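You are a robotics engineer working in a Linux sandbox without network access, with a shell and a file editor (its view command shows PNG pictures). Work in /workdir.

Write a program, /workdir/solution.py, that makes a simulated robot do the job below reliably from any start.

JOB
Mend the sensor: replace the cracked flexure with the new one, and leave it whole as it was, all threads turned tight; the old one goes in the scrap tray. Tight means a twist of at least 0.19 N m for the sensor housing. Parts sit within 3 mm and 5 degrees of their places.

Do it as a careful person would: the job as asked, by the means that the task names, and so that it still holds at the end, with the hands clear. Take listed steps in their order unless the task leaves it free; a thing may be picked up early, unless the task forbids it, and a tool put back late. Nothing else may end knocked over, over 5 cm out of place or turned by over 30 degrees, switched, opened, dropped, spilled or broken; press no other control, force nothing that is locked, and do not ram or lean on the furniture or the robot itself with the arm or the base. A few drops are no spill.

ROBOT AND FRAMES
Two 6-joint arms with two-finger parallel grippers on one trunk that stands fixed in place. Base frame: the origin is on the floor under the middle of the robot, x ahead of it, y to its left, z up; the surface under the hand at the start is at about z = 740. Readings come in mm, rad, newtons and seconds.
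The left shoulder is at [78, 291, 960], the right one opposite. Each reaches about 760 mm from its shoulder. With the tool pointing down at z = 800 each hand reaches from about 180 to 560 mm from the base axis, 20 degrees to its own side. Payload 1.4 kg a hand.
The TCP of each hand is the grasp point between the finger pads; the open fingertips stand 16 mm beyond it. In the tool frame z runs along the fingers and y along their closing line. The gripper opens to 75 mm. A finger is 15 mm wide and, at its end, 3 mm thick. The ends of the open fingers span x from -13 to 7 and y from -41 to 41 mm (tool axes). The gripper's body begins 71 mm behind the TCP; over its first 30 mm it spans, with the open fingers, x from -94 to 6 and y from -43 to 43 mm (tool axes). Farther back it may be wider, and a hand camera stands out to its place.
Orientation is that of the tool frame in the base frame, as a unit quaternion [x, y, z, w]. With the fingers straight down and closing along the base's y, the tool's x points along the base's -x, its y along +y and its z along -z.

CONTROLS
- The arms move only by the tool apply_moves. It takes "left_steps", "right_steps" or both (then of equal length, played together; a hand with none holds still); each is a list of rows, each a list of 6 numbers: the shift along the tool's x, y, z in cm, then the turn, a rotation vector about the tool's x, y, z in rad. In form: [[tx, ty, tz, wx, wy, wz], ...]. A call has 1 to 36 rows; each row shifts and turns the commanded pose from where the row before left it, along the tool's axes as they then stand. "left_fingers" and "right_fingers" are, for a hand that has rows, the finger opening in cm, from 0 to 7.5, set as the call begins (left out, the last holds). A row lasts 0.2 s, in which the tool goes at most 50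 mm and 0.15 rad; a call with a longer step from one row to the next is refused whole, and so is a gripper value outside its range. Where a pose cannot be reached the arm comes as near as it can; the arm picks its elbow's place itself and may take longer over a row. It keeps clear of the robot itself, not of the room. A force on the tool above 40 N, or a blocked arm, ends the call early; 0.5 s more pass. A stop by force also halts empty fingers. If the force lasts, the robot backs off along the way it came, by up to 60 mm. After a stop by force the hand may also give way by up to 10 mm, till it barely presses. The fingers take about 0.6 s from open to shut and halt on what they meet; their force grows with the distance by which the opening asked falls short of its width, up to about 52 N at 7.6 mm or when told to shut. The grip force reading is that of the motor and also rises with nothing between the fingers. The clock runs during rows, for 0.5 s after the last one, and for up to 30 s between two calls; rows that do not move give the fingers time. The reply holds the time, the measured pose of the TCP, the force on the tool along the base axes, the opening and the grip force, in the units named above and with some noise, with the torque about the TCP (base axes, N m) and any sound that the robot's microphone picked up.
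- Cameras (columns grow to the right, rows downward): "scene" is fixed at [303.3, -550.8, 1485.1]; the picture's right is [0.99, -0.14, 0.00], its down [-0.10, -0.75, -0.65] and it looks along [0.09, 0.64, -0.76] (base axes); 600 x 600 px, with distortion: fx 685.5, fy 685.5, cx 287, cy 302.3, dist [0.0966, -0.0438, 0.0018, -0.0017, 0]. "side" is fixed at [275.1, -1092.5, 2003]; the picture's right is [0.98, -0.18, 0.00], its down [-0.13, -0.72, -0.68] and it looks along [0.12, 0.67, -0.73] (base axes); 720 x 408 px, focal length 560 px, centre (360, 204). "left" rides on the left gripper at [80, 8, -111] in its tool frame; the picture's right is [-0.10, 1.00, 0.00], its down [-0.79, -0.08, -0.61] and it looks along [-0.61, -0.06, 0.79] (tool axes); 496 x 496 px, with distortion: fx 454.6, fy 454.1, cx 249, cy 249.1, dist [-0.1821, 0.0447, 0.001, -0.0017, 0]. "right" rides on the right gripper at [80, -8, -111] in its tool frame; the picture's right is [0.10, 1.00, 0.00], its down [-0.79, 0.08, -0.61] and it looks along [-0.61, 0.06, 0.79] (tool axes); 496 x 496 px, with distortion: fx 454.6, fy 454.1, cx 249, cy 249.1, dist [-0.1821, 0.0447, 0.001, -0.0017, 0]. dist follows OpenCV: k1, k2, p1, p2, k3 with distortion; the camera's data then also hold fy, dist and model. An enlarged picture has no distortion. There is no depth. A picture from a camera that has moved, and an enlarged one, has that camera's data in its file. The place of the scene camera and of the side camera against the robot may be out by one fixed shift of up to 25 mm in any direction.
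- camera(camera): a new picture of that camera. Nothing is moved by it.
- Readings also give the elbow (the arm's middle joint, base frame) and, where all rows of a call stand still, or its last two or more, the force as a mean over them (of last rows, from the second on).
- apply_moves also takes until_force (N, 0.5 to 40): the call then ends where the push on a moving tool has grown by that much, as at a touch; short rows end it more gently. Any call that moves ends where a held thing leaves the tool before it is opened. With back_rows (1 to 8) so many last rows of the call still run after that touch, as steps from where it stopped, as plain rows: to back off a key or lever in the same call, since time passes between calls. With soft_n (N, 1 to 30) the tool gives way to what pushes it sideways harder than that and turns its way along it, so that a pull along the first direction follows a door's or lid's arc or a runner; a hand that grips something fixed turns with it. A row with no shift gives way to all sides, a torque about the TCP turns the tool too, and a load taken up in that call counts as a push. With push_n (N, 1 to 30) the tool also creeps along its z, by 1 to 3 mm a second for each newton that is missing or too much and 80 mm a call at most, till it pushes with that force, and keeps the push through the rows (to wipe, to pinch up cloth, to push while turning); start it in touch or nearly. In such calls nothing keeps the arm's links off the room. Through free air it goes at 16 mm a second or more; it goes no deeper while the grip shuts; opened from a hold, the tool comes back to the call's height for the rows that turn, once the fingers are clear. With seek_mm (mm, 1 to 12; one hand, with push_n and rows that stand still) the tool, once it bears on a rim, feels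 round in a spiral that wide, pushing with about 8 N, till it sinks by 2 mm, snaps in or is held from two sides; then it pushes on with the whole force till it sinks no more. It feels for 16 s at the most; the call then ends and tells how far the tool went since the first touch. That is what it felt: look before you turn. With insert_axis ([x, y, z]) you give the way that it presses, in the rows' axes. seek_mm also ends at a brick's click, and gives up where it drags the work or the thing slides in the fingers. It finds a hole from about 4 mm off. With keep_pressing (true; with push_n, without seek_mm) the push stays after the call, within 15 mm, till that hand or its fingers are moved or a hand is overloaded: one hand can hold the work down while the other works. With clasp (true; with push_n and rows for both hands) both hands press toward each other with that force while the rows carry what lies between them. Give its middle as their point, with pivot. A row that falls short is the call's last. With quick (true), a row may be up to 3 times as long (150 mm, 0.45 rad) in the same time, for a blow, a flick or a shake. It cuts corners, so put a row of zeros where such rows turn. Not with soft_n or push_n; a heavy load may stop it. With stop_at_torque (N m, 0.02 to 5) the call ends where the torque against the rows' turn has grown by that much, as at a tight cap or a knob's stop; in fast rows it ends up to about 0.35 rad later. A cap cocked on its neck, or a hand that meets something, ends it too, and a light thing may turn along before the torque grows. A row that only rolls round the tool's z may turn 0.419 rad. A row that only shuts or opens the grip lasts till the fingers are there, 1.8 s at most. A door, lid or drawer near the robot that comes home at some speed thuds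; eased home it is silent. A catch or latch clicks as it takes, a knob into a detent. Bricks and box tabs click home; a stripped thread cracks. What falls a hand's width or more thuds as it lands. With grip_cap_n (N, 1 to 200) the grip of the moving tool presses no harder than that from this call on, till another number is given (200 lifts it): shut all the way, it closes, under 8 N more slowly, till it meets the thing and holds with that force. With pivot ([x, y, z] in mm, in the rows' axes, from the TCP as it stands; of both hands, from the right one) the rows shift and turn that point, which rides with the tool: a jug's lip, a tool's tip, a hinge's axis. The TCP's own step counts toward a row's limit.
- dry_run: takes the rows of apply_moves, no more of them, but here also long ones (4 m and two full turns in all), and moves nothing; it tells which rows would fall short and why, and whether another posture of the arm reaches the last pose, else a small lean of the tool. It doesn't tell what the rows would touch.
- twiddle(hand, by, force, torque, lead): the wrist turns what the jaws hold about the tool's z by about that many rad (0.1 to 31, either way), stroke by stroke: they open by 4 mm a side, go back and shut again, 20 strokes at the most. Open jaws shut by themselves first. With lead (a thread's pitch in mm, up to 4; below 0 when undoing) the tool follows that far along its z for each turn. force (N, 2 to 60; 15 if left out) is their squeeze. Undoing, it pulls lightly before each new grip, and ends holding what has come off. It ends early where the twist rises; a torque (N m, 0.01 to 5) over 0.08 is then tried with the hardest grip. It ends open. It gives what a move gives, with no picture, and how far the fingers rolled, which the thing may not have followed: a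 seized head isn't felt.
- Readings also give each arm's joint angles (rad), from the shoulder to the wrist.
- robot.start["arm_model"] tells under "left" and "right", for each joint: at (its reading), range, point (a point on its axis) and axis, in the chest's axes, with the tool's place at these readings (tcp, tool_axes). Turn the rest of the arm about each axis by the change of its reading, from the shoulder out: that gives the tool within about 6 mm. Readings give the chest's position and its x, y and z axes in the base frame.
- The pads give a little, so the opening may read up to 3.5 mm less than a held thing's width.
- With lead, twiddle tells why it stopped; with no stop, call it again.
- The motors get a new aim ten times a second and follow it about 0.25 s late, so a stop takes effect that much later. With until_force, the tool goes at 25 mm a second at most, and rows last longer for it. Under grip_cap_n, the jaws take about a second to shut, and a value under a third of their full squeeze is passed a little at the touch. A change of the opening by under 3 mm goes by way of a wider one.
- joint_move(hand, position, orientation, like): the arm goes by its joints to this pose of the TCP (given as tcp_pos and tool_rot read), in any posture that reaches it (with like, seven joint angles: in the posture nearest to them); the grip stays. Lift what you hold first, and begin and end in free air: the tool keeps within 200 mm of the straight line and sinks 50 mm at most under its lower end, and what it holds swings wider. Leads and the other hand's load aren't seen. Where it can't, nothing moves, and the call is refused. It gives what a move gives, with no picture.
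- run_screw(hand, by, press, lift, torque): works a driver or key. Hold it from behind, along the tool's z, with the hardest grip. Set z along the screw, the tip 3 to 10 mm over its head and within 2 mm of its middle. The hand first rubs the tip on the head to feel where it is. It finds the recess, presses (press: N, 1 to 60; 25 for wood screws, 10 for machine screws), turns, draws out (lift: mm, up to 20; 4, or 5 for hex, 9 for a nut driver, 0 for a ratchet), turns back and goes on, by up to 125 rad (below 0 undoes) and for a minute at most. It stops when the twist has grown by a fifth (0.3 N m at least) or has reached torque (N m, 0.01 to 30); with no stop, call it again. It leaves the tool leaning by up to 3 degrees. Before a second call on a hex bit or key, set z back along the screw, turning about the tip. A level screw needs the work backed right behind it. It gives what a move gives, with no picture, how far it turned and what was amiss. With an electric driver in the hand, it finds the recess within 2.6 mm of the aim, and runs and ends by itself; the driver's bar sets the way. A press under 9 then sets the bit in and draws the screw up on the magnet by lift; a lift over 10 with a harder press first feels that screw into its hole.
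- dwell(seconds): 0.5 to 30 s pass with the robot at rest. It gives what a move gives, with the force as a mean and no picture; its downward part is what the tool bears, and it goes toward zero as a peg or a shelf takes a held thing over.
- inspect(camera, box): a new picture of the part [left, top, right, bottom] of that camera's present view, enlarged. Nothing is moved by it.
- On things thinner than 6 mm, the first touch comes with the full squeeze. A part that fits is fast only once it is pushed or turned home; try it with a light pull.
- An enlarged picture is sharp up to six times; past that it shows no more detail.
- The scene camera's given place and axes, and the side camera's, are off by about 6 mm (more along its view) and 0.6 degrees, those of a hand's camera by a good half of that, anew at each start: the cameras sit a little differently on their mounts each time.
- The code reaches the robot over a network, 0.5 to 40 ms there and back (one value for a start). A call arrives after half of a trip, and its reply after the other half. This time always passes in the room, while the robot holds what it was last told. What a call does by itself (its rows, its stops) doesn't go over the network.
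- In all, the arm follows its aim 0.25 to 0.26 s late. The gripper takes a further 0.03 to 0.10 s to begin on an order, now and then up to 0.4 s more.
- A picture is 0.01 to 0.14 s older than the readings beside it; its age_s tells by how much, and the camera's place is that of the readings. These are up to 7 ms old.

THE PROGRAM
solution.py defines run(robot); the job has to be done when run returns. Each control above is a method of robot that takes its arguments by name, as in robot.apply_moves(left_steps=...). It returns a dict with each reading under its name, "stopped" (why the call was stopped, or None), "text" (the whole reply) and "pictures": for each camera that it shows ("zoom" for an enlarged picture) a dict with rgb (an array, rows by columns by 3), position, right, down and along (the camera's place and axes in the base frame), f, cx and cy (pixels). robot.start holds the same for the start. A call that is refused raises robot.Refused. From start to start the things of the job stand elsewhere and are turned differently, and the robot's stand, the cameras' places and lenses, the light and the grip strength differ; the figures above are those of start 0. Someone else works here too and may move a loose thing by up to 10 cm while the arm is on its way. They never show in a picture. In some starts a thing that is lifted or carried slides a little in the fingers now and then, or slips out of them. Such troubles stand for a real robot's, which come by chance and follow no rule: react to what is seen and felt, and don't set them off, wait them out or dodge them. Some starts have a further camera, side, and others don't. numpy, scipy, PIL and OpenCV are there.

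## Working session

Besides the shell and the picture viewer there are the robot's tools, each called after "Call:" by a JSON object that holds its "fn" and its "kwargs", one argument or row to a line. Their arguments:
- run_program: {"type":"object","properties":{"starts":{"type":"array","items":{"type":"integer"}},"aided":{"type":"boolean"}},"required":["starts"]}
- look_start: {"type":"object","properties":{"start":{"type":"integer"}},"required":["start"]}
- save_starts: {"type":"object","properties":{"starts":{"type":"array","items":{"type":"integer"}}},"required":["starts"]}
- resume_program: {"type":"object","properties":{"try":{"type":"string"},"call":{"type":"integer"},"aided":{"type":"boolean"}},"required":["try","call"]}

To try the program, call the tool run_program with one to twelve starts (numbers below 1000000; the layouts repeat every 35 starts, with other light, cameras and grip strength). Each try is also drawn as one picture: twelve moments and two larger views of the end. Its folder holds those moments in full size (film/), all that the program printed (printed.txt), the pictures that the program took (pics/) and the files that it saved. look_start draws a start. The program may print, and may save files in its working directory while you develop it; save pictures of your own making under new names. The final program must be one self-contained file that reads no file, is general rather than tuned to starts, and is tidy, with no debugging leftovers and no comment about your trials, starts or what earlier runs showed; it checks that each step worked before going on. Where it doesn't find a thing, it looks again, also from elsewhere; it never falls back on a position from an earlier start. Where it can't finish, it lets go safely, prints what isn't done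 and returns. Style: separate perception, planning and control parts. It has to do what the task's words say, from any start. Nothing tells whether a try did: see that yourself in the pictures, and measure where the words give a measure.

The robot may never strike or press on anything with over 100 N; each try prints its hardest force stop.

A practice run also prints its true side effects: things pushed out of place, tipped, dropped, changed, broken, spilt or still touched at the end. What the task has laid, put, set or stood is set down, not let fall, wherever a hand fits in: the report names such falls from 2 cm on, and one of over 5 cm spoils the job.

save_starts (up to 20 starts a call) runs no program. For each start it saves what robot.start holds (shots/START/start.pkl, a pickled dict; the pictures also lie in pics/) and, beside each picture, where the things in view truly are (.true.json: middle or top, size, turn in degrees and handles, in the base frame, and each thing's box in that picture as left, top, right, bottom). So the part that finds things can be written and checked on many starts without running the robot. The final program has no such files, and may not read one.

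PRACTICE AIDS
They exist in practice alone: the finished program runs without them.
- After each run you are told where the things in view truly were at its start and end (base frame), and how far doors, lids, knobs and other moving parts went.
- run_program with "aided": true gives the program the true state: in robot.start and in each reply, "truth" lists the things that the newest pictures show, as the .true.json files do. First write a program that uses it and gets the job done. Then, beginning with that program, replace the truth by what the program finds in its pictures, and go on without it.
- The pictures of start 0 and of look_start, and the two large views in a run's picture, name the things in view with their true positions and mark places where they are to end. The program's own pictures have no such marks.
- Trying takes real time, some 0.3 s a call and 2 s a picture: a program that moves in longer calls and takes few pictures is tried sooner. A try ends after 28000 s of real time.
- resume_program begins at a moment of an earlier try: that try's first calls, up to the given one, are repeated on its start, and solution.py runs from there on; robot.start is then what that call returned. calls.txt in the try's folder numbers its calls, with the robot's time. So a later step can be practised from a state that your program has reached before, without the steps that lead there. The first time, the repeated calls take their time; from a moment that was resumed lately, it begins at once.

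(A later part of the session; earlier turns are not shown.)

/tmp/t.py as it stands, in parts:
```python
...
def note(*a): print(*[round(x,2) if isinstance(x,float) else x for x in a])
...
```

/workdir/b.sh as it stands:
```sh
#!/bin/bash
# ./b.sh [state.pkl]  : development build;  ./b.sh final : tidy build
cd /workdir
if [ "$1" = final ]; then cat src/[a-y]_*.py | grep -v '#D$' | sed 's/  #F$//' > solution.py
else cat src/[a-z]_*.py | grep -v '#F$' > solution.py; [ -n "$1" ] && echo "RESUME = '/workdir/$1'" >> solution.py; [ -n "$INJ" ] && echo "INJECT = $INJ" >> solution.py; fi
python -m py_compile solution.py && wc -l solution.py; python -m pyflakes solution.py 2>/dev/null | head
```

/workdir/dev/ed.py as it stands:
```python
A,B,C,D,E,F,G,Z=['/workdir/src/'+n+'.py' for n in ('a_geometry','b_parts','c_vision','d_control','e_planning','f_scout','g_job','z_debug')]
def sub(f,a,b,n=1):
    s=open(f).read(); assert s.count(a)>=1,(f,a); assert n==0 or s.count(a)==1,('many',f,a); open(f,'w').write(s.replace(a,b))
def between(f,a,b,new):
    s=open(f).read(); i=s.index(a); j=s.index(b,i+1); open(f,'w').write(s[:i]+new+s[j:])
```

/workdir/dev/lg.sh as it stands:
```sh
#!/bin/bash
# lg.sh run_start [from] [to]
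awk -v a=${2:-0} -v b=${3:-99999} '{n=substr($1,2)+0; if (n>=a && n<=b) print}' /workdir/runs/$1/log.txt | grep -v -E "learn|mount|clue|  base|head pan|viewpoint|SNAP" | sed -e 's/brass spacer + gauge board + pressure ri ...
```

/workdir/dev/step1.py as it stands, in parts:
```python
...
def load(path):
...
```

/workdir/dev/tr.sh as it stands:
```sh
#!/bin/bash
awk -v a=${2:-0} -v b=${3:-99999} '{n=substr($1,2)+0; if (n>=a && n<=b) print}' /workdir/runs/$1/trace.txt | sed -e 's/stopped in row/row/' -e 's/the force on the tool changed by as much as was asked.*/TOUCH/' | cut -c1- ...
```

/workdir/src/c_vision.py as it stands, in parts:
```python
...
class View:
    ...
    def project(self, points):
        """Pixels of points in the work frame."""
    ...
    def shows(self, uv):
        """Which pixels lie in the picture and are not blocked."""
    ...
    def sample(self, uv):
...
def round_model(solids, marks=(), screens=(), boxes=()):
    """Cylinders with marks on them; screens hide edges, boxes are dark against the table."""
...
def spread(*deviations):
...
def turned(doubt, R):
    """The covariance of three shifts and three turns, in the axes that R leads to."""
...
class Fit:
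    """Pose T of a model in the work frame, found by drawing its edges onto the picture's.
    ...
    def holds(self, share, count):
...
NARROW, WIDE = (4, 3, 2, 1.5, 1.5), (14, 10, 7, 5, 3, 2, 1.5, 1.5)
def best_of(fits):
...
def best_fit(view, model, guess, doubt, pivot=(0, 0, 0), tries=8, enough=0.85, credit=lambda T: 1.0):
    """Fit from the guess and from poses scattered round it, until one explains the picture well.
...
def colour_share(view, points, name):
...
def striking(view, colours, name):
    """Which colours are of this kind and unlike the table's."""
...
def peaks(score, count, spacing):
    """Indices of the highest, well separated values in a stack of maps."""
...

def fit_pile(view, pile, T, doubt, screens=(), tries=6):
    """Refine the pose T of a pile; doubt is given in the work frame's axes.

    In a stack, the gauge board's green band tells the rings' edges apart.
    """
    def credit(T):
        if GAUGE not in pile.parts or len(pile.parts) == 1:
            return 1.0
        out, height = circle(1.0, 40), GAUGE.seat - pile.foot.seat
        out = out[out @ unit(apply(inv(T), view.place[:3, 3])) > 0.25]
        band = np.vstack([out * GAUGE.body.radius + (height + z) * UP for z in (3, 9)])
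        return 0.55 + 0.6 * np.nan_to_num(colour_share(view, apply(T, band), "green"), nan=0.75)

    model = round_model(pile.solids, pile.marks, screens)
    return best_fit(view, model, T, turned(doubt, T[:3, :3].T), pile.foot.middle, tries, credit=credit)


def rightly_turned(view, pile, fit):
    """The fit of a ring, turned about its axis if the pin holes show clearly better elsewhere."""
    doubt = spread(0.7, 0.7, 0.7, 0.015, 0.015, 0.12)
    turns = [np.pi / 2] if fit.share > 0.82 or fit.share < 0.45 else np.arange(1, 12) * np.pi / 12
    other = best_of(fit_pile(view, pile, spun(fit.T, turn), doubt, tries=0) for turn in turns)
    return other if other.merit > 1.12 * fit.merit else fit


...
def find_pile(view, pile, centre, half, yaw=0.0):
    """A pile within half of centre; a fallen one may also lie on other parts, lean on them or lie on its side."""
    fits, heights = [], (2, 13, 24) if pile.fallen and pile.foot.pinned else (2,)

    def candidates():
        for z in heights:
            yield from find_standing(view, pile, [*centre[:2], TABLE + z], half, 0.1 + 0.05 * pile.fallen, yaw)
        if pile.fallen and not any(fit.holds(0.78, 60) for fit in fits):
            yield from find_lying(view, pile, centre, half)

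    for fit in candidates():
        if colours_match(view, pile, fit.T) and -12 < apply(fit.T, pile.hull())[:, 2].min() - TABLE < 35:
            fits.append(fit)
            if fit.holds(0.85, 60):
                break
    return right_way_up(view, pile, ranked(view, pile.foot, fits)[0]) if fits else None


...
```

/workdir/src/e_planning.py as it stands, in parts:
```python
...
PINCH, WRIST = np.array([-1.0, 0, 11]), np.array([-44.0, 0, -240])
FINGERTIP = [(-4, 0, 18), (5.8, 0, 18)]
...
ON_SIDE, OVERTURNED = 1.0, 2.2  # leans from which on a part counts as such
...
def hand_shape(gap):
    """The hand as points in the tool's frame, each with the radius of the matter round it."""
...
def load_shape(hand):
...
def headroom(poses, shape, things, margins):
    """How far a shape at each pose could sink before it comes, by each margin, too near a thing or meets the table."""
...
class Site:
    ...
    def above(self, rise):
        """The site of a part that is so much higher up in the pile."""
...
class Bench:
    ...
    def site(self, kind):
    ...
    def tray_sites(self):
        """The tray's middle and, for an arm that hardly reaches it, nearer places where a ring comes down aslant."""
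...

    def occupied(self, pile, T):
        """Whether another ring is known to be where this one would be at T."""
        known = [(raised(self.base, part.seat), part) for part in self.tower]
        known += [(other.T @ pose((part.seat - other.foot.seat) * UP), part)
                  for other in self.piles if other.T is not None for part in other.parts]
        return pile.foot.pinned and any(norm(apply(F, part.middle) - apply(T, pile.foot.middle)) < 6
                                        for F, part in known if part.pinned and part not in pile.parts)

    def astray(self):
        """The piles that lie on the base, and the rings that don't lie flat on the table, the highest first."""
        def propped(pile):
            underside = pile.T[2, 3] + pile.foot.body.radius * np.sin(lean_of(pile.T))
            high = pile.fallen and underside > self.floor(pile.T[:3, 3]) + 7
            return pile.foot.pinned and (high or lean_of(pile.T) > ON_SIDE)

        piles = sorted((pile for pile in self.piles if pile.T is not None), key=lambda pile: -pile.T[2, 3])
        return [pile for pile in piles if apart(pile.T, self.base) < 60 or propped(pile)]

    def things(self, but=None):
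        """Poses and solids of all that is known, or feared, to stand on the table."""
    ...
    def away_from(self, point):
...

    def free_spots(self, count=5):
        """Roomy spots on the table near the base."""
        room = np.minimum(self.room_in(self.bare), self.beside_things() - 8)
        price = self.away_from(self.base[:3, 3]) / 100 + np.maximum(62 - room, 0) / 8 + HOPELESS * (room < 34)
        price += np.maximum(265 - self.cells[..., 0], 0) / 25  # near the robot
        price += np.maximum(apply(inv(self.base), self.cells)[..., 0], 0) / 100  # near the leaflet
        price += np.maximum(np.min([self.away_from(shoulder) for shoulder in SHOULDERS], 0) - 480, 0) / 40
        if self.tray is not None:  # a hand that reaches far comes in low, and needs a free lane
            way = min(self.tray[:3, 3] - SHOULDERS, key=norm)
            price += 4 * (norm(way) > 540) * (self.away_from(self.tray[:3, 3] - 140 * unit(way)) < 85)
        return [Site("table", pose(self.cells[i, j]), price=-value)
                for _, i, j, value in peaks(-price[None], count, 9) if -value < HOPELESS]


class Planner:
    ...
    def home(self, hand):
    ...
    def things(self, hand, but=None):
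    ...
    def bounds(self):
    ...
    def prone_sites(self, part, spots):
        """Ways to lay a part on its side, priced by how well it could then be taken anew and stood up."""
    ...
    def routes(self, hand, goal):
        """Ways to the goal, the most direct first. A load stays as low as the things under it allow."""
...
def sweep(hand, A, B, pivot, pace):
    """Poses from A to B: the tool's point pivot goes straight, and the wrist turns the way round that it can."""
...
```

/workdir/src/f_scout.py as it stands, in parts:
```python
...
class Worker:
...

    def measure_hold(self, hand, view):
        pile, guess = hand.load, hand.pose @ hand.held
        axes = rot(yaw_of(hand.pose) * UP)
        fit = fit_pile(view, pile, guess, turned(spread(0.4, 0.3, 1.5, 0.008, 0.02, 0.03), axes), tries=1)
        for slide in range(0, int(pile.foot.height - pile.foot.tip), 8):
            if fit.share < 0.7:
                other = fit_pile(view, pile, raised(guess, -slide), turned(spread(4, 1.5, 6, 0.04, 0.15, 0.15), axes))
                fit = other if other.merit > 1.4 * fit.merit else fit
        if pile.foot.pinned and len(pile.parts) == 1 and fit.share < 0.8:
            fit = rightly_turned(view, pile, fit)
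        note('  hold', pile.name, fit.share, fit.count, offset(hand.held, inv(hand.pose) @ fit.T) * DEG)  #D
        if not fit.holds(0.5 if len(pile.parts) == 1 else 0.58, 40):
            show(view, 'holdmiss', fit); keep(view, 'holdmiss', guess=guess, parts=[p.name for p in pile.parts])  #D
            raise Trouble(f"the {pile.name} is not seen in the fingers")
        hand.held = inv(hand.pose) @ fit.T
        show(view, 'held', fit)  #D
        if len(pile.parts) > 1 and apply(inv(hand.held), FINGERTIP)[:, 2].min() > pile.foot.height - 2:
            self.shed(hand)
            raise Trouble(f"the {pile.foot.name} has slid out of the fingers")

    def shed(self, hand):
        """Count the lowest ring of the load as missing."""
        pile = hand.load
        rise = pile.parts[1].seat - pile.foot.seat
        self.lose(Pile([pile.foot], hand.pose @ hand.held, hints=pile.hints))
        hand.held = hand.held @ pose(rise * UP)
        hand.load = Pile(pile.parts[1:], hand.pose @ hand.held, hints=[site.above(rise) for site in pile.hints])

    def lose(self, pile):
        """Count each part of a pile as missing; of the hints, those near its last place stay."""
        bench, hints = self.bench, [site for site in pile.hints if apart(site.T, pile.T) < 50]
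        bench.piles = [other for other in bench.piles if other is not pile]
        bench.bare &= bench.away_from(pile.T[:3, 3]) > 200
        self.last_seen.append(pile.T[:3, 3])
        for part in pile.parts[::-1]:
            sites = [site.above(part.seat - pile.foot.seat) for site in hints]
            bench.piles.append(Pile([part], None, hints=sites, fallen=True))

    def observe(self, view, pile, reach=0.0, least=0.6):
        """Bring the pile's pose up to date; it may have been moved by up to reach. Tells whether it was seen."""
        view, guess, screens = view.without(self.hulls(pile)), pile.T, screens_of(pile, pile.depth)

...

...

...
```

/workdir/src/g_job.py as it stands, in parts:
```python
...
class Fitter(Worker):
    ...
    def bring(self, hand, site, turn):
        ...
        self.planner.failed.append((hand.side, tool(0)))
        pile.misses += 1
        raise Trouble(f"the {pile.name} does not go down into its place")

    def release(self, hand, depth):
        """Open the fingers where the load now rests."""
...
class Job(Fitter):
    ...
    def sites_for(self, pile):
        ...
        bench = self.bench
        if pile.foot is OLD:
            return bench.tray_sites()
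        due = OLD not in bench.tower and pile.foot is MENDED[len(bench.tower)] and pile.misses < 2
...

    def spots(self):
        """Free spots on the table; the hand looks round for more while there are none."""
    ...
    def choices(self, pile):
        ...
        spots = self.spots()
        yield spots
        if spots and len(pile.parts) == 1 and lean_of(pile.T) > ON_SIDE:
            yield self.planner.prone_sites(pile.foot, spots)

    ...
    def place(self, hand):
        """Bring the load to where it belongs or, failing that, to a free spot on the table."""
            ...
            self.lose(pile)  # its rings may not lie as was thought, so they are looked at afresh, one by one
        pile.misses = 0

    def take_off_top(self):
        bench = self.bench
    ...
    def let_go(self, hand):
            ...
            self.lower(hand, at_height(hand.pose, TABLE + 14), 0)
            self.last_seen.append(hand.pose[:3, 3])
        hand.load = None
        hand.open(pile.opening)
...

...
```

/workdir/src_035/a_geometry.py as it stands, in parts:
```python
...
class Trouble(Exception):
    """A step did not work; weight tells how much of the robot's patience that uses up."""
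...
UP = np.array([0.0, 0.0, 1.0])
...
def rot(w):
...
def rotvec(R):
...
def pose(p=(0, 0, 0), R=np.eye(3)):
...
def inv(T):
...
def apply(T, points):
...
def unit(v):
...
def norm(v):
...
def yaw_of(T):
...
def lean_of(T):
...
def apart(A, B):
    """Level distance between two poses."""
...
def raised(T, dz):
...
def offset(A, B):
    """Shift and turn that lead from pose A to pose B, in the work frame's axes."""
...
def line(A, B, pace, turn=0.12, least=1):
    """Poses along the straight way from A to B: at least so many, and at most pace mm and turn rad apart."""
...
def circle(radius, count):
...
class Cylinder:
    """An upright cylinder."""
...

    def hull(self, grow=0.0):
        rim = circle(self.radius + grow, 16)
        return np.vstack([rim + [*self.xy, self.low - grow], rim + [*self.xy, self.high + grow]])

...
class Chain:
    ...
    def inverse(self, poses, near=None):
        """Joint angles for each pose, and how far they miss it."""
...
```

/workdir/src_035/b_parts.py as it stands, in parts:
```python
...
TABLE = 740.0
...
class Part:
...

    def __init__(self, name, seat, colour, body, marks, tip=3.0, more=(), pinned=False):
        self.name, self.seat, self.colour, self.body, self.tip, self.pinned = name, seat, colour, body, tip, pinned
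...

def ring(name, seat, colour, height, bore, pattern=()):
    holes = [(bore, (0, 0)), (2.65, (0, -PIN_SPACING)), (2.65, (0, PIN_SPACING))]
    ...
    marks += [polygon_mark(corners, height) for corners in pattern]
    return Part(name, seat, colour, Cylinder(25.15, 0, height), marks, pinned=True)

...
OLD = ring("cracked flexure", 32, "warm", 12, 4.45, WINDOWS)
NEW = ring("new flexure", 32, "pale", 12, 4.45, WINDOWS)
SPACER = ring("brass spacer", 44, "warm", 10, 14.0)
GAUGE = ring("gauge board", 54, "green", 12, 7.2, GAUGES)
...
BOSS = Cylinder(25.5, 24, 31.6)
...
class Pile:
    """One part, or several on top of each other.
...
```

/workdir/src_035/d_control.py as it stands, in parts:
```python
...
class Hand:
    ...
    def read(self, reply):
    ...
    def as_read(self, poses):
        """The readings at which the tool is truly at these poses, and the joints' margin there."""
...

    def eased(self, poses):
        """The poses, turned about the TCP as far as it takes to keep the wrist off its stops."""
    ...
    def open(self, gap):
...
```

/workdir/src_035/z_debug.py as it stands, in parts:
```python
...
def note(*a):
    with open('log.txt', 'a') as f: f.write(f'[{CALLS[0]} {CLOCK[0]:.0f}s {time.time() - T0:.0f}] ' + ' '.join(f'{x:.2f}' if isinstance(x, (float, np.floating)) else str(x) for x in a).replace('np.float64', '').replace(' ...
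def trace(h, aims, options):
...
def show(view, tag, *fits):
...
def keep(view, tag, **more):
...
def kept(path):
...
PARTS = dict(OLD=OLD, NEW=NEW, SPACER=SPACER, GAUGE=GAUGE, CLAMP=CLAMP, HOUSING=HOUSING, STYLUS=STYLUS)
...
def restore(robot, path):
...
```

```bash
cd /workdir; cat > /tmp/d.py <<'EOF'
exec(open('/workdir/dev/lib.py').read())
os.chdir('/tmp')
job=restore(None,'/workdir/runs/037_start122/states/163.pkl'); hand=h=job.hands[1]; self=P=job.planner
goal=P.home(h); start=h.pose; print(goal[:3,3], h.as_read(goal[None])[1], h.as_read(start[None])[1])
pace, beside, over = (30, 28, 25)
shape = np.vstack([hand_shape(hand.gap), load_shape(hand)])
for pivot in (np.zeros(3), WRIST):
    poses=np.array(sweep(hand, start, goal, pivot, pace))
    robot, *others = self.things(hand) + self.bounds()
    print(headroom(poses, shape, [robot], (2,))[0].round(), headroom(poses, shape, others, (beside,))[0].round())
    print(hand.as_read(poses)[1])
print(P.routes(h,goal))
EOF
python /tmp/d.py; dev/lg.sh 037_start122 163 163 | head -3; grep -n "^\[163" runs/037_start122/log.txt | head -20 | cut -c1-200
```

```text
[ 348.02 -299.38 1130.  ] [0.48] [0.]
[ 60.  82. 104. 126. 149. 171. 193. 216. 238. 261. 283. 306. 328. 351. 269.] [ 60.  82.  91. 106.  88.  73.  95. 117. 145. 236. 277. 300. 322. 345. 368.]
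[0.   0.41 0.52 0.59 0.64 0.67 0.69 0.69 0.69 0.67 0.64 0.61 0.57 0.52 0.48]
[ 60.  75.  90. 106. 123. 140. 157. 174. 192. 211. 230. 249. 269. 289. 310. 331. 261. 269.] [ 60.  75.  89.  93. 102.  79.  58.  76.  94. 113. 132. 192. 253. 283. 304. 325. 346. 368.]
[0.   0.4  0.51 0.58 0.64 0.69 0.72 0.74 0.75 0.75 0.74 0.72 0.69 0.66 0.62 0.58 0.53 0.48]
[]
[163] === STEP ['OLD'] [('NEW', ([ 445.3, -151.1, 744.6])), ('stylus', ([ 466. , -203.7, 746.7])), ('housing', ([357.7, -2.4, 741.1])), ('C', None), ('G', None), ('S', None)] [None, None]
[163] !!! TROUBLE the right hand has no way to where it should go 
[163] === STEP ['OLD'] [('NEW', ([ 445.3, -151.1, 744.6])), ('stylus', ([ 466. , -203.7, 746.7])), ('housing', ([357.7, -2.4, 741.1])), ('C', None), ('G', None), ('S', None)] [None, None]
166:[163 303s 716] SNAP []
167:[163 303s 716] === STEP ['cracked flexure'] [('new flexure', ([ 445.3, -151.1,  744.6])), ('stylus', ([ 466. , -203.7,  746.7])), ('housing', ([357.7,  -2.4, 741.1])), ('pressure ring', None), ('g
168:[163 303s 716] viewpoint right [ 551.49 -118.54  740.  ] 0.15 [ 453.87 -164.07  926.55]
169:[163 303s 716] viewpoint right [356.45  95.98 740.  ] 0.16 [299.25   4.7  926.55]
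170:[163 303s 716] viewpoint right [352.46  -5.26 740.  ] 0.74 [261.9  -63.58 926.55]
171:[163 303s 717] viewpoint right [ 398.47 -193.89  740.  ] 0.36 [ 298.7  -234.5   926.55]
172:[163 303s 717] viewpoint right [386.41 185.91 740.  ] 1.24 [396.46  51.97 908.41]
173:[163 303s 718] viewpoint right [ 557.76 -168.83  740.  ] 0.77 [ 453.65 -141.17  926.55]
174:[163 303s 718] viewpoint right [546.97 171.   740.  ] 1.13 [439.82  54.97 886.5 ]
175:[163 303s 719] viewpoint right [592.34   2.36 740.  ] 1.16 [ 507.06 -101.41  908.41]
176:[163 303s 719] viewpoint right [ 299.79 -237.05  740.  ] 0.76 [ 195.71 -209.3   926.55]
177:[163 303s 720] viewpoint right [285.19 222.72 740.  ] 0.90 [250.91 120.6  926.55]
178:[163 303s 720] viewpoint right [ 551.49 -118.54  740.  ] 0.40 [ 535.19 -188.53  878.44]
179:[163 303s 721] viewpoint right [356.45  95.98 740.  ] 0.75 [399.71  38.59 878.44]
180:[163 303s 721] viewpoint right [352.46  -5.26 740.  ] 0.73 [345.78 -76.82 878.44]
181:[163 303s 721] viewpoint right [ 398.47 -193.89  740.  ] 0.41 [ 378.7  -262.99  878.44]
182:[163 303s 722] viewpoint right [386.41 185.91 740.  ] 2.52 [425.65  83.7  851.1 ]
183:[163 303s 722] viewpoint right [ 557.76 -168.83  740.  ] 1.85 [ 551.71 -278.15  851.1 ]
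184:[163 303s 723] viewpoint right [546.97 171.   740.  ] 2.63 [499.93  72.13 851.1 ]
185:[163 303s 723] viewpoint right [592.34   2.36 740.  ] 1.84 [ 581.81 -106.62  851.1 ]
```

```bash
cd /workdir; cat >> /tmp/d.py <<'EOF'
poses=np.array(sweep(hand, start, goal, np.zeros(3), pace))
room = np.minimum(headroom(poses, shape, [robot], (2,))[0] + 8, headroom(poses, shape, others, (beside,))[0])
z = poses[:, 2, 3] + np.maximum(over - room, 0)
steps = np.abs(np.arange(len(z)) - np.arange(len(z))[:, None])
poses[:, 2, 3] = (z - 1.5 * pace * np.maximum(steps - 1, 0)).max(1)
print(z, poses[:,2,3])
plain = np.array([*line(start, poses[0], pace), *poses, *line(poses[-1], goal, pace)])
way = np.array([*hand.eased(plain[:-1]), goal])
print(np.linalg.norm(rotvec(way[:, :3, :3] @ plain[:, :3, :3].transpose(0, 2, 1)), axis=1), hand.as_read(way)[1])
EOF
python /tmp/d.py | tail -5
```

```text
[ 60.  75.  90. 106. 123. 140. 157. 174. 192. 211. 230. 249. 269. 289. 310. 331. 261. 269.] [ 60.  75.  89.  93. 102.  79.  58.  76.  94. 113. 132. 192. 253. 283. 304. 325. 346. 368.]
[0.   0.4  0.51 0.58 0.64 0.69 0.72 0.74 0.75 0.75 0.74 0.72 0.69 0.66 0.62 0.58 0.53 0.48]
[]
[ 818.27  840.53  862.8   885.07  907.33  929.6   951.87  974.13  996.4  1018.67 1040.93 1063.2  1085.47 1107.73 1130.  ] [ 840.53  862.8   885.07  907.33  929.6   951.87  974.13  996.4  1018.67 1040.93 1063.2  1085.47 1107.73 1130.   1130.  ]
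[0. 0. 0. 0. 0. 0. 0. 0. 0. 0. 0. 0. 0. 0. 0. 0. 0.] [-34.82 -34.82   0.32   0.43   0.51   0.55   0.59   0.6    0.6    0.6    0.58   0.55   0.52   0.48   0.44   0.48   0.48]
```

```bash
cd /workdir; awk '{n=substr($1,2)+0; if (n>=177 && n<=267) print}' runs/037_start123/log.txt | grep -E "clue|observe|TROUBLE|lowered" | cut -c1-150 | sed 's/ [0-9]*s [0-9]*\]/]/' | head -70; dev/tr.sh 037_start123 176 186 | cut -c1-160; ls runs/037_start123/dbg | grep observe | sed -n 12,40p | tr '\n' ' '
```

```text
[177] !!! TROUBLE the pressure ring does not go down into its place 
[182] lowered 18.64 [-0.66  0.17 18.64  0.1   0.06 -0.01]
[188]   clue gauge board 0 None
[188]   clue brass spacer 0.63 [381.6  -11.29 785.03]
[188]   clue pressure ring 0.62 [385.98  -9.   746.18]
[188]   observe brass spacer 0.75 144 [ 2.78 -1.21 -1.81  0.29 -0.92  0.43] 
[191]   clue gauge board 0.13 [ 333.53 -136.81  765.29]
[191]   clue pressure ring 0.78 [371.56   2.05 774.95]
[191]   observe pressure ring 0.65 77 [ 0.09  0.89  1.84  0.34  0.94 -1.3 ] 
[194]   observe brass spacer 0.78 105 [-0.09 -0.59  0.08  0.7  -1.34 -1.86] 
[196]   observe brass spacer 0.76 123 [ 0.92  0.32  0.13  0.49 -1.65  0.66] 
[198]   observe brass spacer 0.82 144 [-0.45 -0.26 -0.07 -0.15 -0.05 -0.3 ] 
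[208] lowered 2.58 [ 1.45 -2.07  2.58 -0.18 -0.29 -0.49]
[211]   observe brass spacer 0.82 158 [-0.94 -1.95  1.06 -0.23 -0.71 -0.04] 
[211] !!! TROUBLE no hand can take the pressure ring 
[214]   clue gauge board 0.11 [ 400.48 -136.06  774.58]
[214]   clue pressure ring 0.67 [370.48  -0.86 770.59]
[217]   clue gauge board 0.20 [ 400.61 -137.37  741.53]
[217]   clue pressure ring 0.73 [381.75  -5.19 761.47]
[217]   observe pressure ring 0.72 137 [ -0.71   3.58   7.52   0.31   5.94 131.21] 
[220]   clue gauge board 0.31 [ 390.83 -138.63  767.39]
[223]   clue gauge board 0.09 [ 280.21 -150.99  768.46]
[226]   clue gauge board 0.12 [ 401.13 -136.45  776.95]
[229]   observe pressure ring 0.70 135 [-2.19  3.79  4.53  0.32  0.63 -1.65] 
[231]   observe pressure ring 0.67 129 [ 0.44 -0.   -4.84  0.11  0.07  4.2 ] 
[233]   observe pressure ring 0.69 132 [-0.63 -0.56 -3.43 -1.81  1.98 67.88] 
[233] !!! TROUBLE the pressure ring lies otherwise than was thought 
[236]   observe pressure ring 0.60 116 [ 2.61  2.08  8.78 -1.74 -0.04  3.01] 
[238]   observe pressure ring 0.68 130 [ 0.81 -1.85 -7.11 -1.37  5.01 96.84] 
[238] !!! TROUBLE the pressure ring lies otherwise than was thought 
[241]   observe pressure ring 0.66 126 [ 3.73  0.92  3.62 -0.88  1.22 16.92] 
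[241] !!! TROUBLE the pressure ring lies otherwise than was thought 
[246]   clue gauge board 0.28 [ 379.42 -141.09  765.18]
[249]   clue gauge board 0.33 [295.34 227.06 745.81]
[252]   clue gauge board 0.15 [ 396.52 -148.03  763.66]
[255]   observe pressure ring 0.47 90 [  4.89 -22.68 -31.09 -16.36   2.42   2.6 ] 
[255] !!! TROUBLE the pressure ring is not where it was 
[258]   clue gauge board 0.50 [295.65 232.44 741.54]
[258]   clue pressure ring 0.44 [292.45 183.97 763.02]
[261]   clue gauge board 0.46 [294.86 237.34 742.52]
[261]   clue pressure ring 0.64 [295.72 207.28 751.54]
[261]   observe gauge board 0.62 132 [-0.38  6.22 -0.07  2.74  3.58 -1.26] 
[264]   clue gauge board 0.45 [298.08 237.2  743.37]
[264]   clue pressure ring 0.65 [298.78 207.24 752.1 ]
[264]   observe pressure ring 0.79 151 [ 3.04 -0.13  0.64  0.98 -0.34 -0.  ] 
[267]   clue gauge board 0.81 [295.09 234.5  740.73]
[176 326s] l n=17 l_force=13 p=[297.9 215.9 772.3] lag=[ 3.   1.6 23.4  0.3  0.5  0.5] yaw=-120 F=[-2.7, 0.6, 2.1] T=[-0.03, -0.02, -0.01] gap=48.8 row 4 (left 
[177 327s] l n=3  p=[298.  215.7 779.7] lag=[ 3.   1.2 -1.   0.   0.3  0.2] yaw=-120 F=[-0.6, -0.2, -2.0] T=[0.02, -0.05, 0.02] gap=48.8  
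[179 328s] l n=3  p=[298.1 215.6 779.8] lag=[ 3.1  1.1 -0.9  0.   0.3  0.2] yaw=-120 F=[0.3, -0.6, -2.9] T=[0.02, -0.07, 0.01] gap=48.8  
[180 330s] l n=10 l_force=8 p=[297.7 215.8 772.6] lag=[ 2.9  1.2 18.5  0.3  0.1  0.2] yaw=-120 F=[-2.1, 1.2, 1.8] T=[0.06, 0.06, -0.01] gap=48.8 row 5 (left han
[181 331s] l n=14 l_force=10 p=[297.7 215.8 772.6] lag=[ 2.9  1.2 18.5  0.3  0.1  0.2] yaw=-120 F=[1.7, -1.1, 2.1] T=[0.02, 0.13, 0.0] gap=48.8 row 4 (left hand
[182 333s] l n=14 l_force=13 p=[297.5 215.8 772.6] lag=[ 2.7  1.2 18.5  0.3  0.1  0.4] yaw=-120 F=[2.4, 0.1, 3.1] T=[0.06, 0.16, -0.01] gap=48.8 row 4 (left han
[183 334s] l n=3 fingers=6.2 p=[297.7 216.1 772.7] lag=[2.7 1.5 0.  0.2 0.2 0.4] yaw=-120 F=[1.4, 0.1, 0.4] T=[-0.03, 0.02, 0.01] gap=62.8  
[184 336s] l n=5  p=[301.3 223.4 820.5] lag=[ 2.7  0.7 -1.6  0.2  0.5  0.1] yaw=-120 F=[0.2, -0.1, -3.2] T=[0.04, -0.06, 0.0] gap=62.8  
0198_107_observe.jpg 0211_113_observe.jpg 0217_120_observe.jpg 0229_128_observe.jpg 0231_130_observe.jpg 0233_132_observe.jpg 0236_134_observe.jpg 0238_136_observe.jpg 0241_138_observe.jpg 0255_146_observe.jpg 0261_153_observe.jpg 0264_157_observe.jpg 0270_161_observe.jpg 0272_163_observe.jpg 0274_165_observe.jpg 0286_171_observe.jpg 0289_174_observe.jpg 0312_184_observe.jpg 0315_186_observe.jpg 0317_188_observe.jpg 0319_190_observe.jpg 0344_200_observe.jpg 0347_202_observe.jpg 0349_204_observe.jpg 0351_206_observe.jpg 0370_214_observe.jpg 0373_216_observe.jpg 0375_218_observe.jpg 0377_220_observe.jpg 
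```

```bash
cd /workdir; cp -r src src_037; cat > /tmp/d.py <<'EOF'
exec(open('/workdir/dev/lib.py').read())
os.chdir('/tmp')
P={p.name:p for p in PARTS.values()}
def low(view,pile,T):
    fit = Fit(view, round_model(pile.solids, pile.marks), T, spread(.4,.4,.6,.006,.006,.006), NARROW, pile.foot.middle)
    l = fit.good[fit.points[:, 2] < pile.foot.height - 2]
    return l.sum(), len(l)
rows=[]
for f in sorted(glob.glob('/workdir/runs/03[5-7]_start*/views/*_sight.pkl')):
    d,more=pickle.load(open(f,'rb'))
    if not more['load'] or len(more['load'])!=3: continue
    v,more=kept(f); pile=Pile([P[n] for n in more['load']],None); guess=more['tool']@more['held']; axes=rot(yaw_of(more['tool'])*UP)
    fit = fit_pile(v, pile, guess, turned(spread(0.4, 0.3, 1.5, 0.008, 0.02, 0.03), axes), tries=1)
    a=low(v,pile,fit.T); b=low(v,Pile([OLD,*pile.parts],None),fit.T@pose(-12*UP))
    rows.append((f[14:26]+f[-15:-10],fit.share,a,b,len(more['tower']) and more['tower'][0][0]))
print(len(rows))
print('spacer', np.percentile([r[2][0]/max(r[2][1],1) for r in rows if r[1]>.7],[0,2,5,25,50,100]))
print([ (r[0],round(r[1],2),r[2]) for r in rows if r[2][0]<.6*r[2][1]])
print('old', np.percentile([r[3][0]/max(r[3][1],1) for r in rows if r[1]>.7],[0,50,75,90,95,100]))
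print([ (r[0],round(r[1],2),r[3],r[4]) for r in rows if r[3][0]>.35*r[3][1]])
EOF
python /tmp/d.py | sed 's/np.int64//g; s/np.float64//g'
```

```text
118
spacer [0.09 0.12 0.21 0.74 0.92 1.  ]
[('035_start100/0123', (0.8), ((5), 35)), ('035_start100/0126', (0.79), ((4), 36)), ('035_start100/0193', (0.84), ((9), 37)), ('035_start100/0196', (0.82), ((9), 39)), ('035_start100/0198', (0.83), ((8), 39)), ('035_start103/0114', (0.73), ((8), 33)), ('035_start104/0113', (0.65), ((13), 35)), ('035_start105/0116', (0.76), ((5), 35)), ('035_start105/0119', (0.81), ((7), 34)), ('035_start106/0189', (0.89), ((24), 41)), ('035_start109/0131', (0.82), ((3), 34)), ('035_start109/0134', (0.79), ((4), 34)), ('035_start109/0198', (0.79), ((17), 39)), ('035_start110/0179', (0.64), ((21), 37)), ('035_start110/0182', (0.84), ((23), 43)), ('036_start110/0177', (0.62), ((20), 35)), ('037_start112/0124', (0.79), ((15), 34)), ('037_start112/0192', (0.82), ((19), 37)), ('037_start112/0195', (0.83), ((12), 41)), ('037_start112/0197', (0.84), ((17), 41)), ('037_start113/0137', (0.79), ((14), 39)), ('037_start117/0141', (0.74), ((16), 34)), ('037_start117/0144', (0.82), ((9), 34))]
old [0.02 0.29 0.39 0.51 0.56 0.91]
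[('035_start100/0123', (0.8), ((17), 47), 'c'), ('035_start100/0193', (0.84), ((17), 46), 'n'), ('035_start100/0196', (0.82), ((19), 46), 'n'), ('035_start100/0198', (0.83), ((19), 46), 'n'), ('035_start101/0128', (0.95), ((20), 46), 'c'), ('035_start101/0195', (0.86), ((24), 46), 'n'), ('035_start101/0200', (0.93), ((22), 46), 'n'), ('035_start102/0176', (0.78), ((17), 46), 'n'), ('035_start105/0116', (0.76), ((17), 46), 'c'), ('035_start106/0125', (0.76), ((26), 46), 'c'), ('035_start108/0119', (0.93), ((19), 46), 'c'), ('035_start108/0199', (0.93), ((19), 46), 'n'), ('035_start109/0131', (0.82), ((22), 46), 'c'), ('035_start110/0114', (0.85), ((17), 43), 'c'), ('035_start110/0117', (0.86), ((19), 43), 'c'), ('035_start110/0179', (0.64), ((26), 44), 'n'), ('035_start110/0182', (0.84), ((23), 45), 'n'), ('035_start110/0184', (0.88), ((24), 45), 'n'), ('036_start110/0177', (0.62), ((26), 44), 'n'), ('037_start112/0124', (0.79), ((24), 46), 'c'), ('037_start112/0192', (0.82), ((21), 47), 'n'), ('037_start112/0195', (0.83), ((22), 46), 'n'), ('037_start112/0197', (0.84), ((25), 46), 'n'), ('037_start113/0137', (0.79), ((18), 46), 'c'), ('037_start115/0108', (0.81), ((23), 41), 'c'), ('037_start115/0111', (0.66), ((19), 41), 'c'), ('037_start116/0119', (0.91), ((25), 45), 'c'), ('037_start116/0177', (0.94), ((19), 46), 'n'), ('037_start116/0180', (0.89), ((17), 46), 'n'), ('037_start116/0182', (0.91), ((21), 46), 'n'), ('037_start118/0196', (0.89), ((17), 46), 'n'), ('037_start118/0199', (0.93), ((17), 46), 'n'), ('037_start119/0112', (0.83), ((17), 46), 'c'), ('037_start119/0171', (0.84), ((18), 46), 'n'), ('037_start120/0149', (0.94), ((24), 47), 'c'), ('037_start120/0152', (0.9), ((19), 46), 'c'), ('037_start121/0193', (0.88), ((17), 46), 'n'), ('037_start122/0138', (0.85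), ((41), 46), 'c'), ('037_start122/0141', (0.89), ((42), 46), 'c'), ('037_start122/0149', (0.89), ((35), 45), 'c'), ('037_start122/0152', (0.88), ((31), 45), 'c'), ('037_start123/0110', (0.17), ((38), 44), 'c'), ('037_start123/0113', (0.17), ((27), 46), 'c')]
```

```bash
cd /workdir; python - <<'EOF'
s=open('/tmp/d.py').read()
s=s.replace("    return l.sum(), len(l)","""    out = circle(1.0, 40); out = out[out @ unit(apply(inv(T), view.place[:3, 3])) > 0.25]
    band = np.vstack([out * 25.15 + z * UP for z in (3, 6)])
    uv=view.project(apply(T,band)); uv=uv[view.shows(uv)]
    return l.sum(), len(l), round(float(colour_share(view, apply(T, band), 'warm')),2), round(float(striking(view,view.sample(uv[None])[0],'warm').mean()),2)""")
s=s[:s.index("print('spacer'")]+"""
print('spacer', np.percentile([r[2][2:] for r in rows if r[1]>.7],[0,2,5,25,50,100],axis=0))
print([ (r[0],round(r[1],2),r[2]) for r in rows if r[2][2]<.7])
print('old', np.percentile([r[3][2:] for r in rows if r[1]>.7],[0,50,75,90,95,100],axis=0))
print([ (r[0],round(r[1],2),r[3],r[4]) for r in rows if r[3][2]>.3])
"""
open('/tmp/d.py','w').write(s)
EOF
python /tmp/d.py | sed 's/np.int64//g; s/np.float64//g'
```

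```text
118
spacer [[0.   0.  ]
 [0.79 0.78]
 [0.89 0.87]
 [0.93 0.93]
 [1.   0.97]
 [1.   1.  ]]
[('035_start110/0182', (0.84), ((23), 43, 0.0, 0.0)), ('035_start110/0184', (0.88), ((30), 43, 0.0, 0.0)), ('037_start123/0110', (0.17), ((26), 29, 0.0, 0.0)), ('037_start123/0113', (0.17), ((27), 31, 0.0, 0.0))]
old [[0.   0.  ]
 [0.   0.  ]
 [0.11 0.11]
 [0.5  0.5 ]
 [0.59 0.59]
 [0.9  0.9 ]]
[('035_start100/0123', (0.8), ((17), 47, 0.47, 0.47), 'c'), ('035_start101/0128', (0.95), ((20), 46, 0.43, 0.4), 'c'), ('035_start102/0110', (0.77), ((10), 45, 0.57, 0.57), 'c'), ('035_start103/0114', (0.73), ((14), 46, 0.53, 0.53), 'c'), ('035_start104/0113', (0.65), ((15), 47, 0.4, 0.4), 'c'), ('035_start105/0116', (0.76), ((17), 46, 0.4, 0.4), 'c'), ('035_start106/0125', (0.76), ((26), 46, 0.4, 0.4), 'c'), ('035_start107/0132', (0.82), ((12), 47, 0.4, 0.23), 'c'), ('035_start108/0119', (0.93), ((19), 46, 0.57, 0.57), 'c'), ('035_start109/0131', (0.82), ((22), 46, 0.4, 0.4), 'c'), ('035_start110/0114', (0.85), ((17), 43, 0.61, 0.61), 'c'), ('035_start110/0179', (0.64), ((26), 44, 1.0, 1.0), 'n'), ('035_start111/0122', (0.88), ((16), 46, 0.47, 0.43), 'c'), ('036_start110/0177', (0.62), ((26), 44, 1.0, 1.0), 'n'), ('037_start112/0124', (0.79), ((24), 46, 0.5, 0.5), 'c'), ('037_start113/0137', (0.79), ((18), 46, 0.47, 0.47), 'c'), ('037_start114/0125', (0.84), ((16), 46, 0.5, 0.5), 'c'), ('037_start115/0108', (0.81), ((23), 41, 0.9, 0.9), 'c'), ('037_start116/0119', (0.91), ((25), 45, 0.43, 0.4), 'c'), ('037_start117/0141', (0.74), ((11), 47, 0.5, 0.5), 'c'), ('037_start118/0114', (0.92), ((10), 46, 0.47, 0.47), 'c'), ('037_start119/0112', (0.83), ((17), 46, 0.43, 0.43), 'c'), ('037_start120/0149', (0.94), ((24), 47, 0.53, 0.53), 'c'), ('037_start121/0126', (0.89), ((15), 46, 0.5, 0.5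), 'c'), ('037_start122/0138', (0.85), ((41), 46, 0.8, 0.8), 'c'), ('037_start122/0141', (0.89), ((42), 46, 0.87, 0.87), 'c'), ('037_start122/0149', (0.89), ((35), 45, 0.8, 0.8), 'c'), ('037_start122/0152', (0.88), ((31), 45, 0.83, 0.83), 'c')]
```

```bash
cd /workdir; cat > /tmp/e.py <<'EOF'
exec(open('/workdir/dev/ed.py').read())
# tip
sub(B,'def ring(name, seat, colour, height, bore, pattern=()):','def ring(name, seat, colour, height, bore, pattern=(), tip=3.0):')
sub(B,'Cylinder(25.15, 0, height), marks, pinned=True)','Cylinder(25.15, 0, height), marks, tip, pinned=True)')
sub(B,'ring("brass spacer", 44, "warm", 10, 14.0)','ring("brass spacer", 44, "warm", 10, 14.0, tip=4.5)')
sub(B,'body, marks, tip=3.0, more=(), pinned=False):','body, marks, tip, more=(), pinned=False):')
# vision
between(C,'def fit_pile(view','def rightly_turned','''def band_share(view, part, T):
    """How much of the side of a ring shows its colour, were the ring at T."""
    out = circle(1.0, 40)
    out = out[out @ unit(apply(inv(T), view.place[:3, 3])) > 0.25]
    band = np.vstack([out * part.body.radius + share * part.height * UP for share in (0.25, 0.7)])
    return colour_share(view, apply(T, band), part.colour)


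def fit_pile(view, pile, T, doubt, screens=(), tries=6):
    """Refine the pose T of a pile; doubt is given in the work frame's axes.

    In a stack, the gauge board's green band tells the rings' edges apart.
    """
    def credit(T):
        if GAUGE not in pile.parts or len(pile.parts) == 1:
            return 1.0
        return 0.55 + 0.6 * np.nan_to_num(band_share(view, GAUGE, T @ pile.place_of(GAUGE)), nan=0.75)

    model = round_model(pile.solids, pile.marks, screens)
    return best_fit(view, model, T, turned(doubt, T[:3, :3].T), pile.foot.middle, tries, credit=credit)


def fit_held(view, pile, guess, tool):
    """Refine the pose of a pile in the fingers. It may have slid down, and so have lost its lowest rings."""
    axes = rot(yaw_of(tool) * UP)
    fit = fit_pile(view, pile, guess, turned(spread(0.4, 0.3, 1.5, 0.008, 0.02, 0.03), axes), tries=1)
    for slide in range(0, int(pile.foot.height - pile.foot.tip), 8):
        if fit.share < 0.7:
            other = fit_pile(view, pile, raised(guess, -slide), turned(spread(4, 1.5, 6, 0.04, 0.15, 0.15), axes))
            fit = other if other.merit > 1.4 * fit.merit else fit
    if len(pile.parts) > 1 and fit.share < 0.7:
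        rest = fit_held(view, Pile(pile.parts[1:], None), guess, tool)
        rest.T = rest.T @ inv(pile.place_of(pile.parts[1]))
        return best_of([fit, rest])
    return rightly_turned(view, pile, fit) if pile.foot.pinned and len(pile.parts) == 1 and fit.share < 0.8 else fit


def hangs_under(view, ring, pile, T):
    """Whether the colour and the edges of a further ring show under a pile at T."""
    whole, T = Pile([ring, *pile.parts], None), T @ pile.place_of(ring)
    fit = Fit(view, round_model(whole.solids, whole.marks), T, spread(0.4, 0.4, 0.6, 0.006, 0.006, 0.006), NARROW)
    edges = fit.good[fit.points[:, 2] < ring.height - 2] if fit.share else np.zeros(0)
    return len(edges) > 20 and edges.mean() + band_share(view, ring, T) > 1.57


''')
sub(C,"heights = [], (2, 13, 24) if","heights = [], (2, 13, 24, 35) if")
sub(C,"pile.hull())[:, 2].min() - TABLE < 35:","pile.hull())[:, 2].min() - TABLE < max(heights) + 30 - 19 * (len(heights) > 1):")
sub(C,"pile.hull())[:, 2].min() - TABLE < max(heights) + 30 - 19 * (len(heights) > 1):","pile.hull())[:, 2].min() - TABLE < 42:")
sub(B,'''    def hull(self, grow=0.0):
        return np.vstack([solid.hull(grow) for solid in self.solids])''','''    def place_of(self, part):
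        """The pose of a part in the pile's frame."""
        return pose((part.seat - self.foot.seat) * UP)

    def hull(self, grow=0.0):
        return np.vstack([solid.hull(grow) for solid in self.solids])''')
# hold
between(F,'    def measure_hold(','    def lose(','''    def measure_hold(self, hand, view):
        """See how the load sits in the fingers, and whether it still consists of the same parts."""
        pile = hand.load
        fit = fit_held(view, pile, hand.pose @ hand.held, hand.pose)
        note('  hold', pile.name, fit.share, fit.count, offset(hand.held, inv(hand.pose) @ fit.T) * DEG)  #D
        if not fit.holds(0.5 if len(pile.parts) == 1 else 0.58, 40):
            show(view, 'holdmiss', fit); keep(view, 'holdmiss', guess=hand.pose @ hand.held, parts=[p.name for p in pile.parts])  #D
            raise Trouble(f"the {pile.name} is not seen in the fingers")
        hand.held = inv(hand.pose) @ fit.T
        show(view, 'held', fit)  #D
        tip = apply(inv(hand.held), FINGERTIP)[:, 2].min()
        gone = [part for part in pile.parts[:-1] if tip > part.seat - pile.foot.seat + part.height - 2]
        if gone and not (gone == [OLD] and band_share(view, OLD, fit.T) > 0.4):
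            self.lose(Pile(gone, fit.T, hints=pile.hints))
            self.regroup(hand, pile.parts[len(gone):])
            raise Trouble(f"the {gone[-1].name} has slid out of the fingers")
        if pile.foot is SPACER and self.bench.tower == [OLD] and hangs_under(view, OLD, pile, fit.T):
            self.regroup(hand, [self.bench.tower.pop(), *pile.parts])
            raise Trouble(f"the {OLD.name} has come along with the {SPACER.name}")

    @staticmethod
    def regroup(hand, parts):
        """Let the load consist of these parts."""
        place = hand.load.place_of(parts[0])
        hand.held = hand.held @ place
        hand.load = Pile(parts, hand.pose @ hand.held, hints=[site.above(place[2, 3]) for site in hand.load.hints])

''')
sub(F,"        bench.bare &= bench.away_from(pile.T[:3, 3]) > 200\n        self.last_seen.append(pile.T[:3, 3])\n","        self.suspect(pile.T[:3, 3], 200)\n")
sub(F,"    def observe(self, view","""    def suspect(self, point, radius):
        \"\"\"Note that something unknown may lie round this point.\"\"\"
        self.bench.bare &= self.bench.away_from(point) > radius
        self.last_seen.append(point)

    def observe(self, view""")
sub(G,"            self.last_seen.append(hand.pose[:3, 3])\n","            self.suspect(hand.pose[:3, 3], 70)\n")
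sub(G,"""        pile.misses += 1
        raise Trouble(f"the {pile.name} does not go down""","""        pile.misses += 1
        if site.kind == "table":
            self.suspect(site.T[:3, 3], 50)
        raise Trouble(f"the {pile.name} does not go down""")
sub(G,"        if pile.foot is OLD:\n            return bench.tray_sites()","        if pile.parts == [OLD]:\n            return bench.tray_sites()")
sub(G,"""        pile.misses = 0

    def take_off_top""","""        elif pile.foot is OLD and len(pile.parts) > 1:
            bench.piles.remove(pile)
            bench.piles += [Pile([OLD], pile.T), Pile(pile.parts[1:], pile.T @ pile.place_of(SPACER), fallen=True)]
        pile.misses = 0

    def take_off_top""")
sub(G,"""        yield spots
        if spots and len(pile.parts) == 1 and lean_of(pile.T) > ON_SIDE:
            yield self.planner.prone_sites(pile.foot, spots)""","""        yield spots[:5]
        yield spots[5:]
        if spots and len(pile.parts) == 1 and lean_of(pile.T) > ON_SIDE:
            yield self.planner.prone_sites(pile.foot, spots[:5])""")
sub(E,'''    def free_spots(self, count=5):
        """Roomy spots on the table near the base."""''','''    def free_spots(self):
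        """Roomy spots on the table near the base, the best first."""''')
sub(E,"peaks(-price[None], count, 9)","peaks(-price[None], 14, 9)")
between(E,"    def occupied(","    def astray(",'''    def occupied(self, pile, T):
        """Whether the base, or another ring, is known to be where this ring would be at T."""
        middle = apply(T, pile.foot.middle)
        top = TABLE + max([BOSS.top, *(part.seat + part.height for part in self.tower if part.pinned)])
        rings = [apply(other.T @ other.place_of(part), part.middle) for other in self.piles if other.T is not None
                 for part in other.parts if part.pinned and part not in pile.parts]
        in_base = BOSS.beside(middle - self.base[:3, 3]) < 0 and middle[2] < top - 1
        return pile.foot.pinned and (in_base or any(norm(ring - middle) < 6 for ring in rings))

''')
# routes
sub(E,"(z - 1.5 * pace * np.maximum(steps - 1, 0)).max(1)","(z - 1.5 * pace * np.maximum(steps - 1, 0)).max(1)")
sub(E,"way = np.array([*hand.eased(plain[:-1]), goal])","way = np.array([*hand.eased(hand.within_reach(plain[:-1])), goal])")
sub(D,"    def eased(self, poses):",'''    def within_reach(self, poses):
        """The poses, drawn a little towards the shoulder where the arm would be overstretched."""
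        poses = poses.copy()
        for _ in range(4):
            far = self.chain.inverse(self.as_read(poses)[0])[0][:, 2] < 0.41
            if not far.any():
                break
            poses[far, :3, 3] += 5 * unit((self.chain.shoulder - poses[far, :3, 3]) * [1, 1, 0])
        return poses

    def eased(self, poses):''')
EOF
python /tmp/e.py && ./b.sh && cat > /tmp/d.py <<'EOF'
exec(open('/workdir/dev/lib.py').read())
os.chdir('/tmp')
job=restore(None,'/workdir/runs/037_start122/states/163.pkl'); hand=h=job.hands[1]; self=P=job.planner
goal=P.home(h); t=time.time(); R=P.routes(h,goal); print(len(R), time.time()-t)
for w in R: print(w[:4,:3,3].round(), h.as_read(w[:4])[1])
P={p.name:p for p in PARTS.values()}
for f in sorted(glob.glob('/workdir/runs/03[5-7]_start*/views/*_sight.pkl')):
    d,more=pickle.load(open(f,'rb'))
    if not more['load'] or len(more['load'])<2: continue
    v,more=kept(f); pile=Pile([P[n] for n in more['load']],None); guess=more['tool']@more['held']
    t=time.time(); fit=fit_held(v,pile,guess,more['tool']); tip=apply(inv(fit.T)@more['tool'], FINGERTIP)[:, 2].min()
    hu=pile.foot is SPACER and hangs_under(v,OLD,pile,fit.T)
    if hu or tip>6 or fit.share<.72: print(f[14:26]+f[-15:-10],len(pile.parts),round(fit.share,2),fit.count,'tip',round(tip,1),hu,round(time.time()-t,1))
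EOF
python /tmp/d.py
```

```text
2498 solution.py
0 0.3468313217163086
035_start110/0179 3 0.81 179 tip 12.7 True 0.3
035_start110/0182 3 0.84 169 tip 13.3 False 0.1
035_start110/0184 3 0.88 174 tip 13.3 False 0.1
036_start110/0177 3 0.82 178 tip 11.8 False 0.3
037_start112/0197 3 0.84 156 tip 6.0 False 0.1
037_start115/0111 3 0.65 191 tip 2.3 False 1.2
037_start122/0138 3 0.85 142 tip -1.1 True 0.0
037_start122/0141 3 0.89 148 tip -1.7 True 0.0
037_start123/0110 3 0.94 165 tip 20.3 False 0.3
037_start123/0113 3 0.94 165 tip 20.3 False 0.3
```

```bash
cd /workdir; cat > /tmp/e.py <<'EOF'
exec(open('/workdir/dev/ed.py').read())
between(F,"        tip = apply(inv(hand.held), FINGERTIP)","            self.regroup(hand, pile.parts[len(gone):])",'''        tip = apply(inv(hand.held), FINGERTIP)[:, 2].min()

        def is_gone(part):
            place = pile.place_of(part)
            overlap = place[2, 3] + part.height - tip
            return overlap < -1 or (overlap < 2 and not band_share(view, part, fit.T @ place) > 0.5)

        gone = list(itertools.takewhile(is_gone, pile.parts[:-1]))
        if gone:
            self.lose(Pile(gone, fit.T, hints=pile.hints), np.inf)
''')
sub(F,'''    def lose(self, pile):
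        """Count each part of a pile as missing; of the hints, those near its last place stay."""
        bench, hints = self.bench, [site for site in pile.hints if apart(site.T, pile.T) < 50]''','''    def lose(self, pile, within=50.0):
        """Count each part of a pile as missing; of the hints, those within so far of its last place stay."""
        bench, hints = self.bench, [site for site in pile.hints if apart(site.T, pile.T) < within]''')
EOF
python /tmp/e.py; cat > /tmp/d.py <<'EOF'
exec(open('/workdir/dev/lib.py').read())
os.chdir('/tmp')
job=restore(None,'/workdir/runs/037_start122/states/163.pkl'); hand=h=job.hands[1]; self=P=job.planner
T=h.pose; print(h.joints)
for dz in (0,2,5,10,22):
  for back in (0,5,10,20,30):
    Q=raised(T,dz); Q[:3,3]+=back*unit((h.chain.shoulder-Q[:3,3])*[1,1,0])
    r,m=h.as_read(Q[None]); q,miss=h.chain.inverse(r); print(dz,back,m,q[0],miss)
EOF
python /tmp/d.py
```

```text
[ 0.36  1.3   0.39  1.36  1.5  -0.49]
0 0 [0.] [ 0.36  1.29  0.4   1.35  1.5  -0.49] [0.]
0 5 [0.17] [ 0.36  1.21  0.57  1.27  1.5  -0.49] [0.]
0 10 [0.27] [ 0.37  1.16  0.67  1.22  1.5  -0.49] [0.]
0 20 [0.39] [ 0.37  1.08  0.82  1.14  1.5  -0.49] [0.]
0 30 [0.45] [ 0.37  1.02  0.95  1.08  1.5  -0.49] [0.]
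2 0 [-17.51] [ 0.37  1.26  0.48  1.31  1.5  -0.47] [0.]
2 5 [0.16] [ 0.36  1.21  0.56  1.28  1.5  -0.49] [0.]
2 10 [0.26] [ 0.37  1.16  0.66  1.23  1.5  -0.49] [0.]
2 20 [0.39] [ 0.37  1.08  0.82  1.15  1.5  -0.49] [0.]
2 30 [0.44] [ 0.37  1.01  0.94  1.09  1.5  -0.49] [0.]
5 0 [-29.31] [ 0.38  1.22  0.54  1.28  1.5  -0.46] [0.]
5 5 [0.14] [ 0.36  1.21  0.54  1.29  1.5  -0.49] [0.]
5 10 [0.25] [ 0.37  1.16  0.65  1.24  1.5  -0.49] [0.]
5 20 [0.38] [ 0.37  1.08  0.81  1.16  1.5  -0.49] [0.]
5 30 [0.43] [ 0.37  1.01  0.93  1.1   1.5  -0.49] [0.]
10 0 [-33.97] [ 0.38  1.2   0.55  1.29  1.5  -0.45] [0.]
10 5 [0.11] [ 0.36  1.22  0.51  1.32  1.5  -0.49] [0.]
10 10 [0.23] [ 0.37  1.16  0.63  1.26  1.5  -0.49] [0.]
10 20 [0.36] [ 0.37  1.07  0.79  1.18  1.5  -0.49] [0.]
10 30 [0.42] [ 0.37  1.01  0.92  1.12  1.5  -0.49] [0.]
22 0 [-34.89] [ 0.38  1.2   0.5   1.34  1.51 -0.45] [0.]
22 5 [-29.14] [ 0.38  1.17  0.57  1.3   1.5  -0.46] [0.]
22 10 [0.17] [ 0.37  1.17  0.57  1.31  1.5  -0.49] [0.]
22 20 [0.31] [ 0.37  1.07  0.75  1.22  1.5  -0.49] [0.]
22 30 [0.38] [ 0.37  1.    0.88  1.16  1.5  -0.49] [0.]
```

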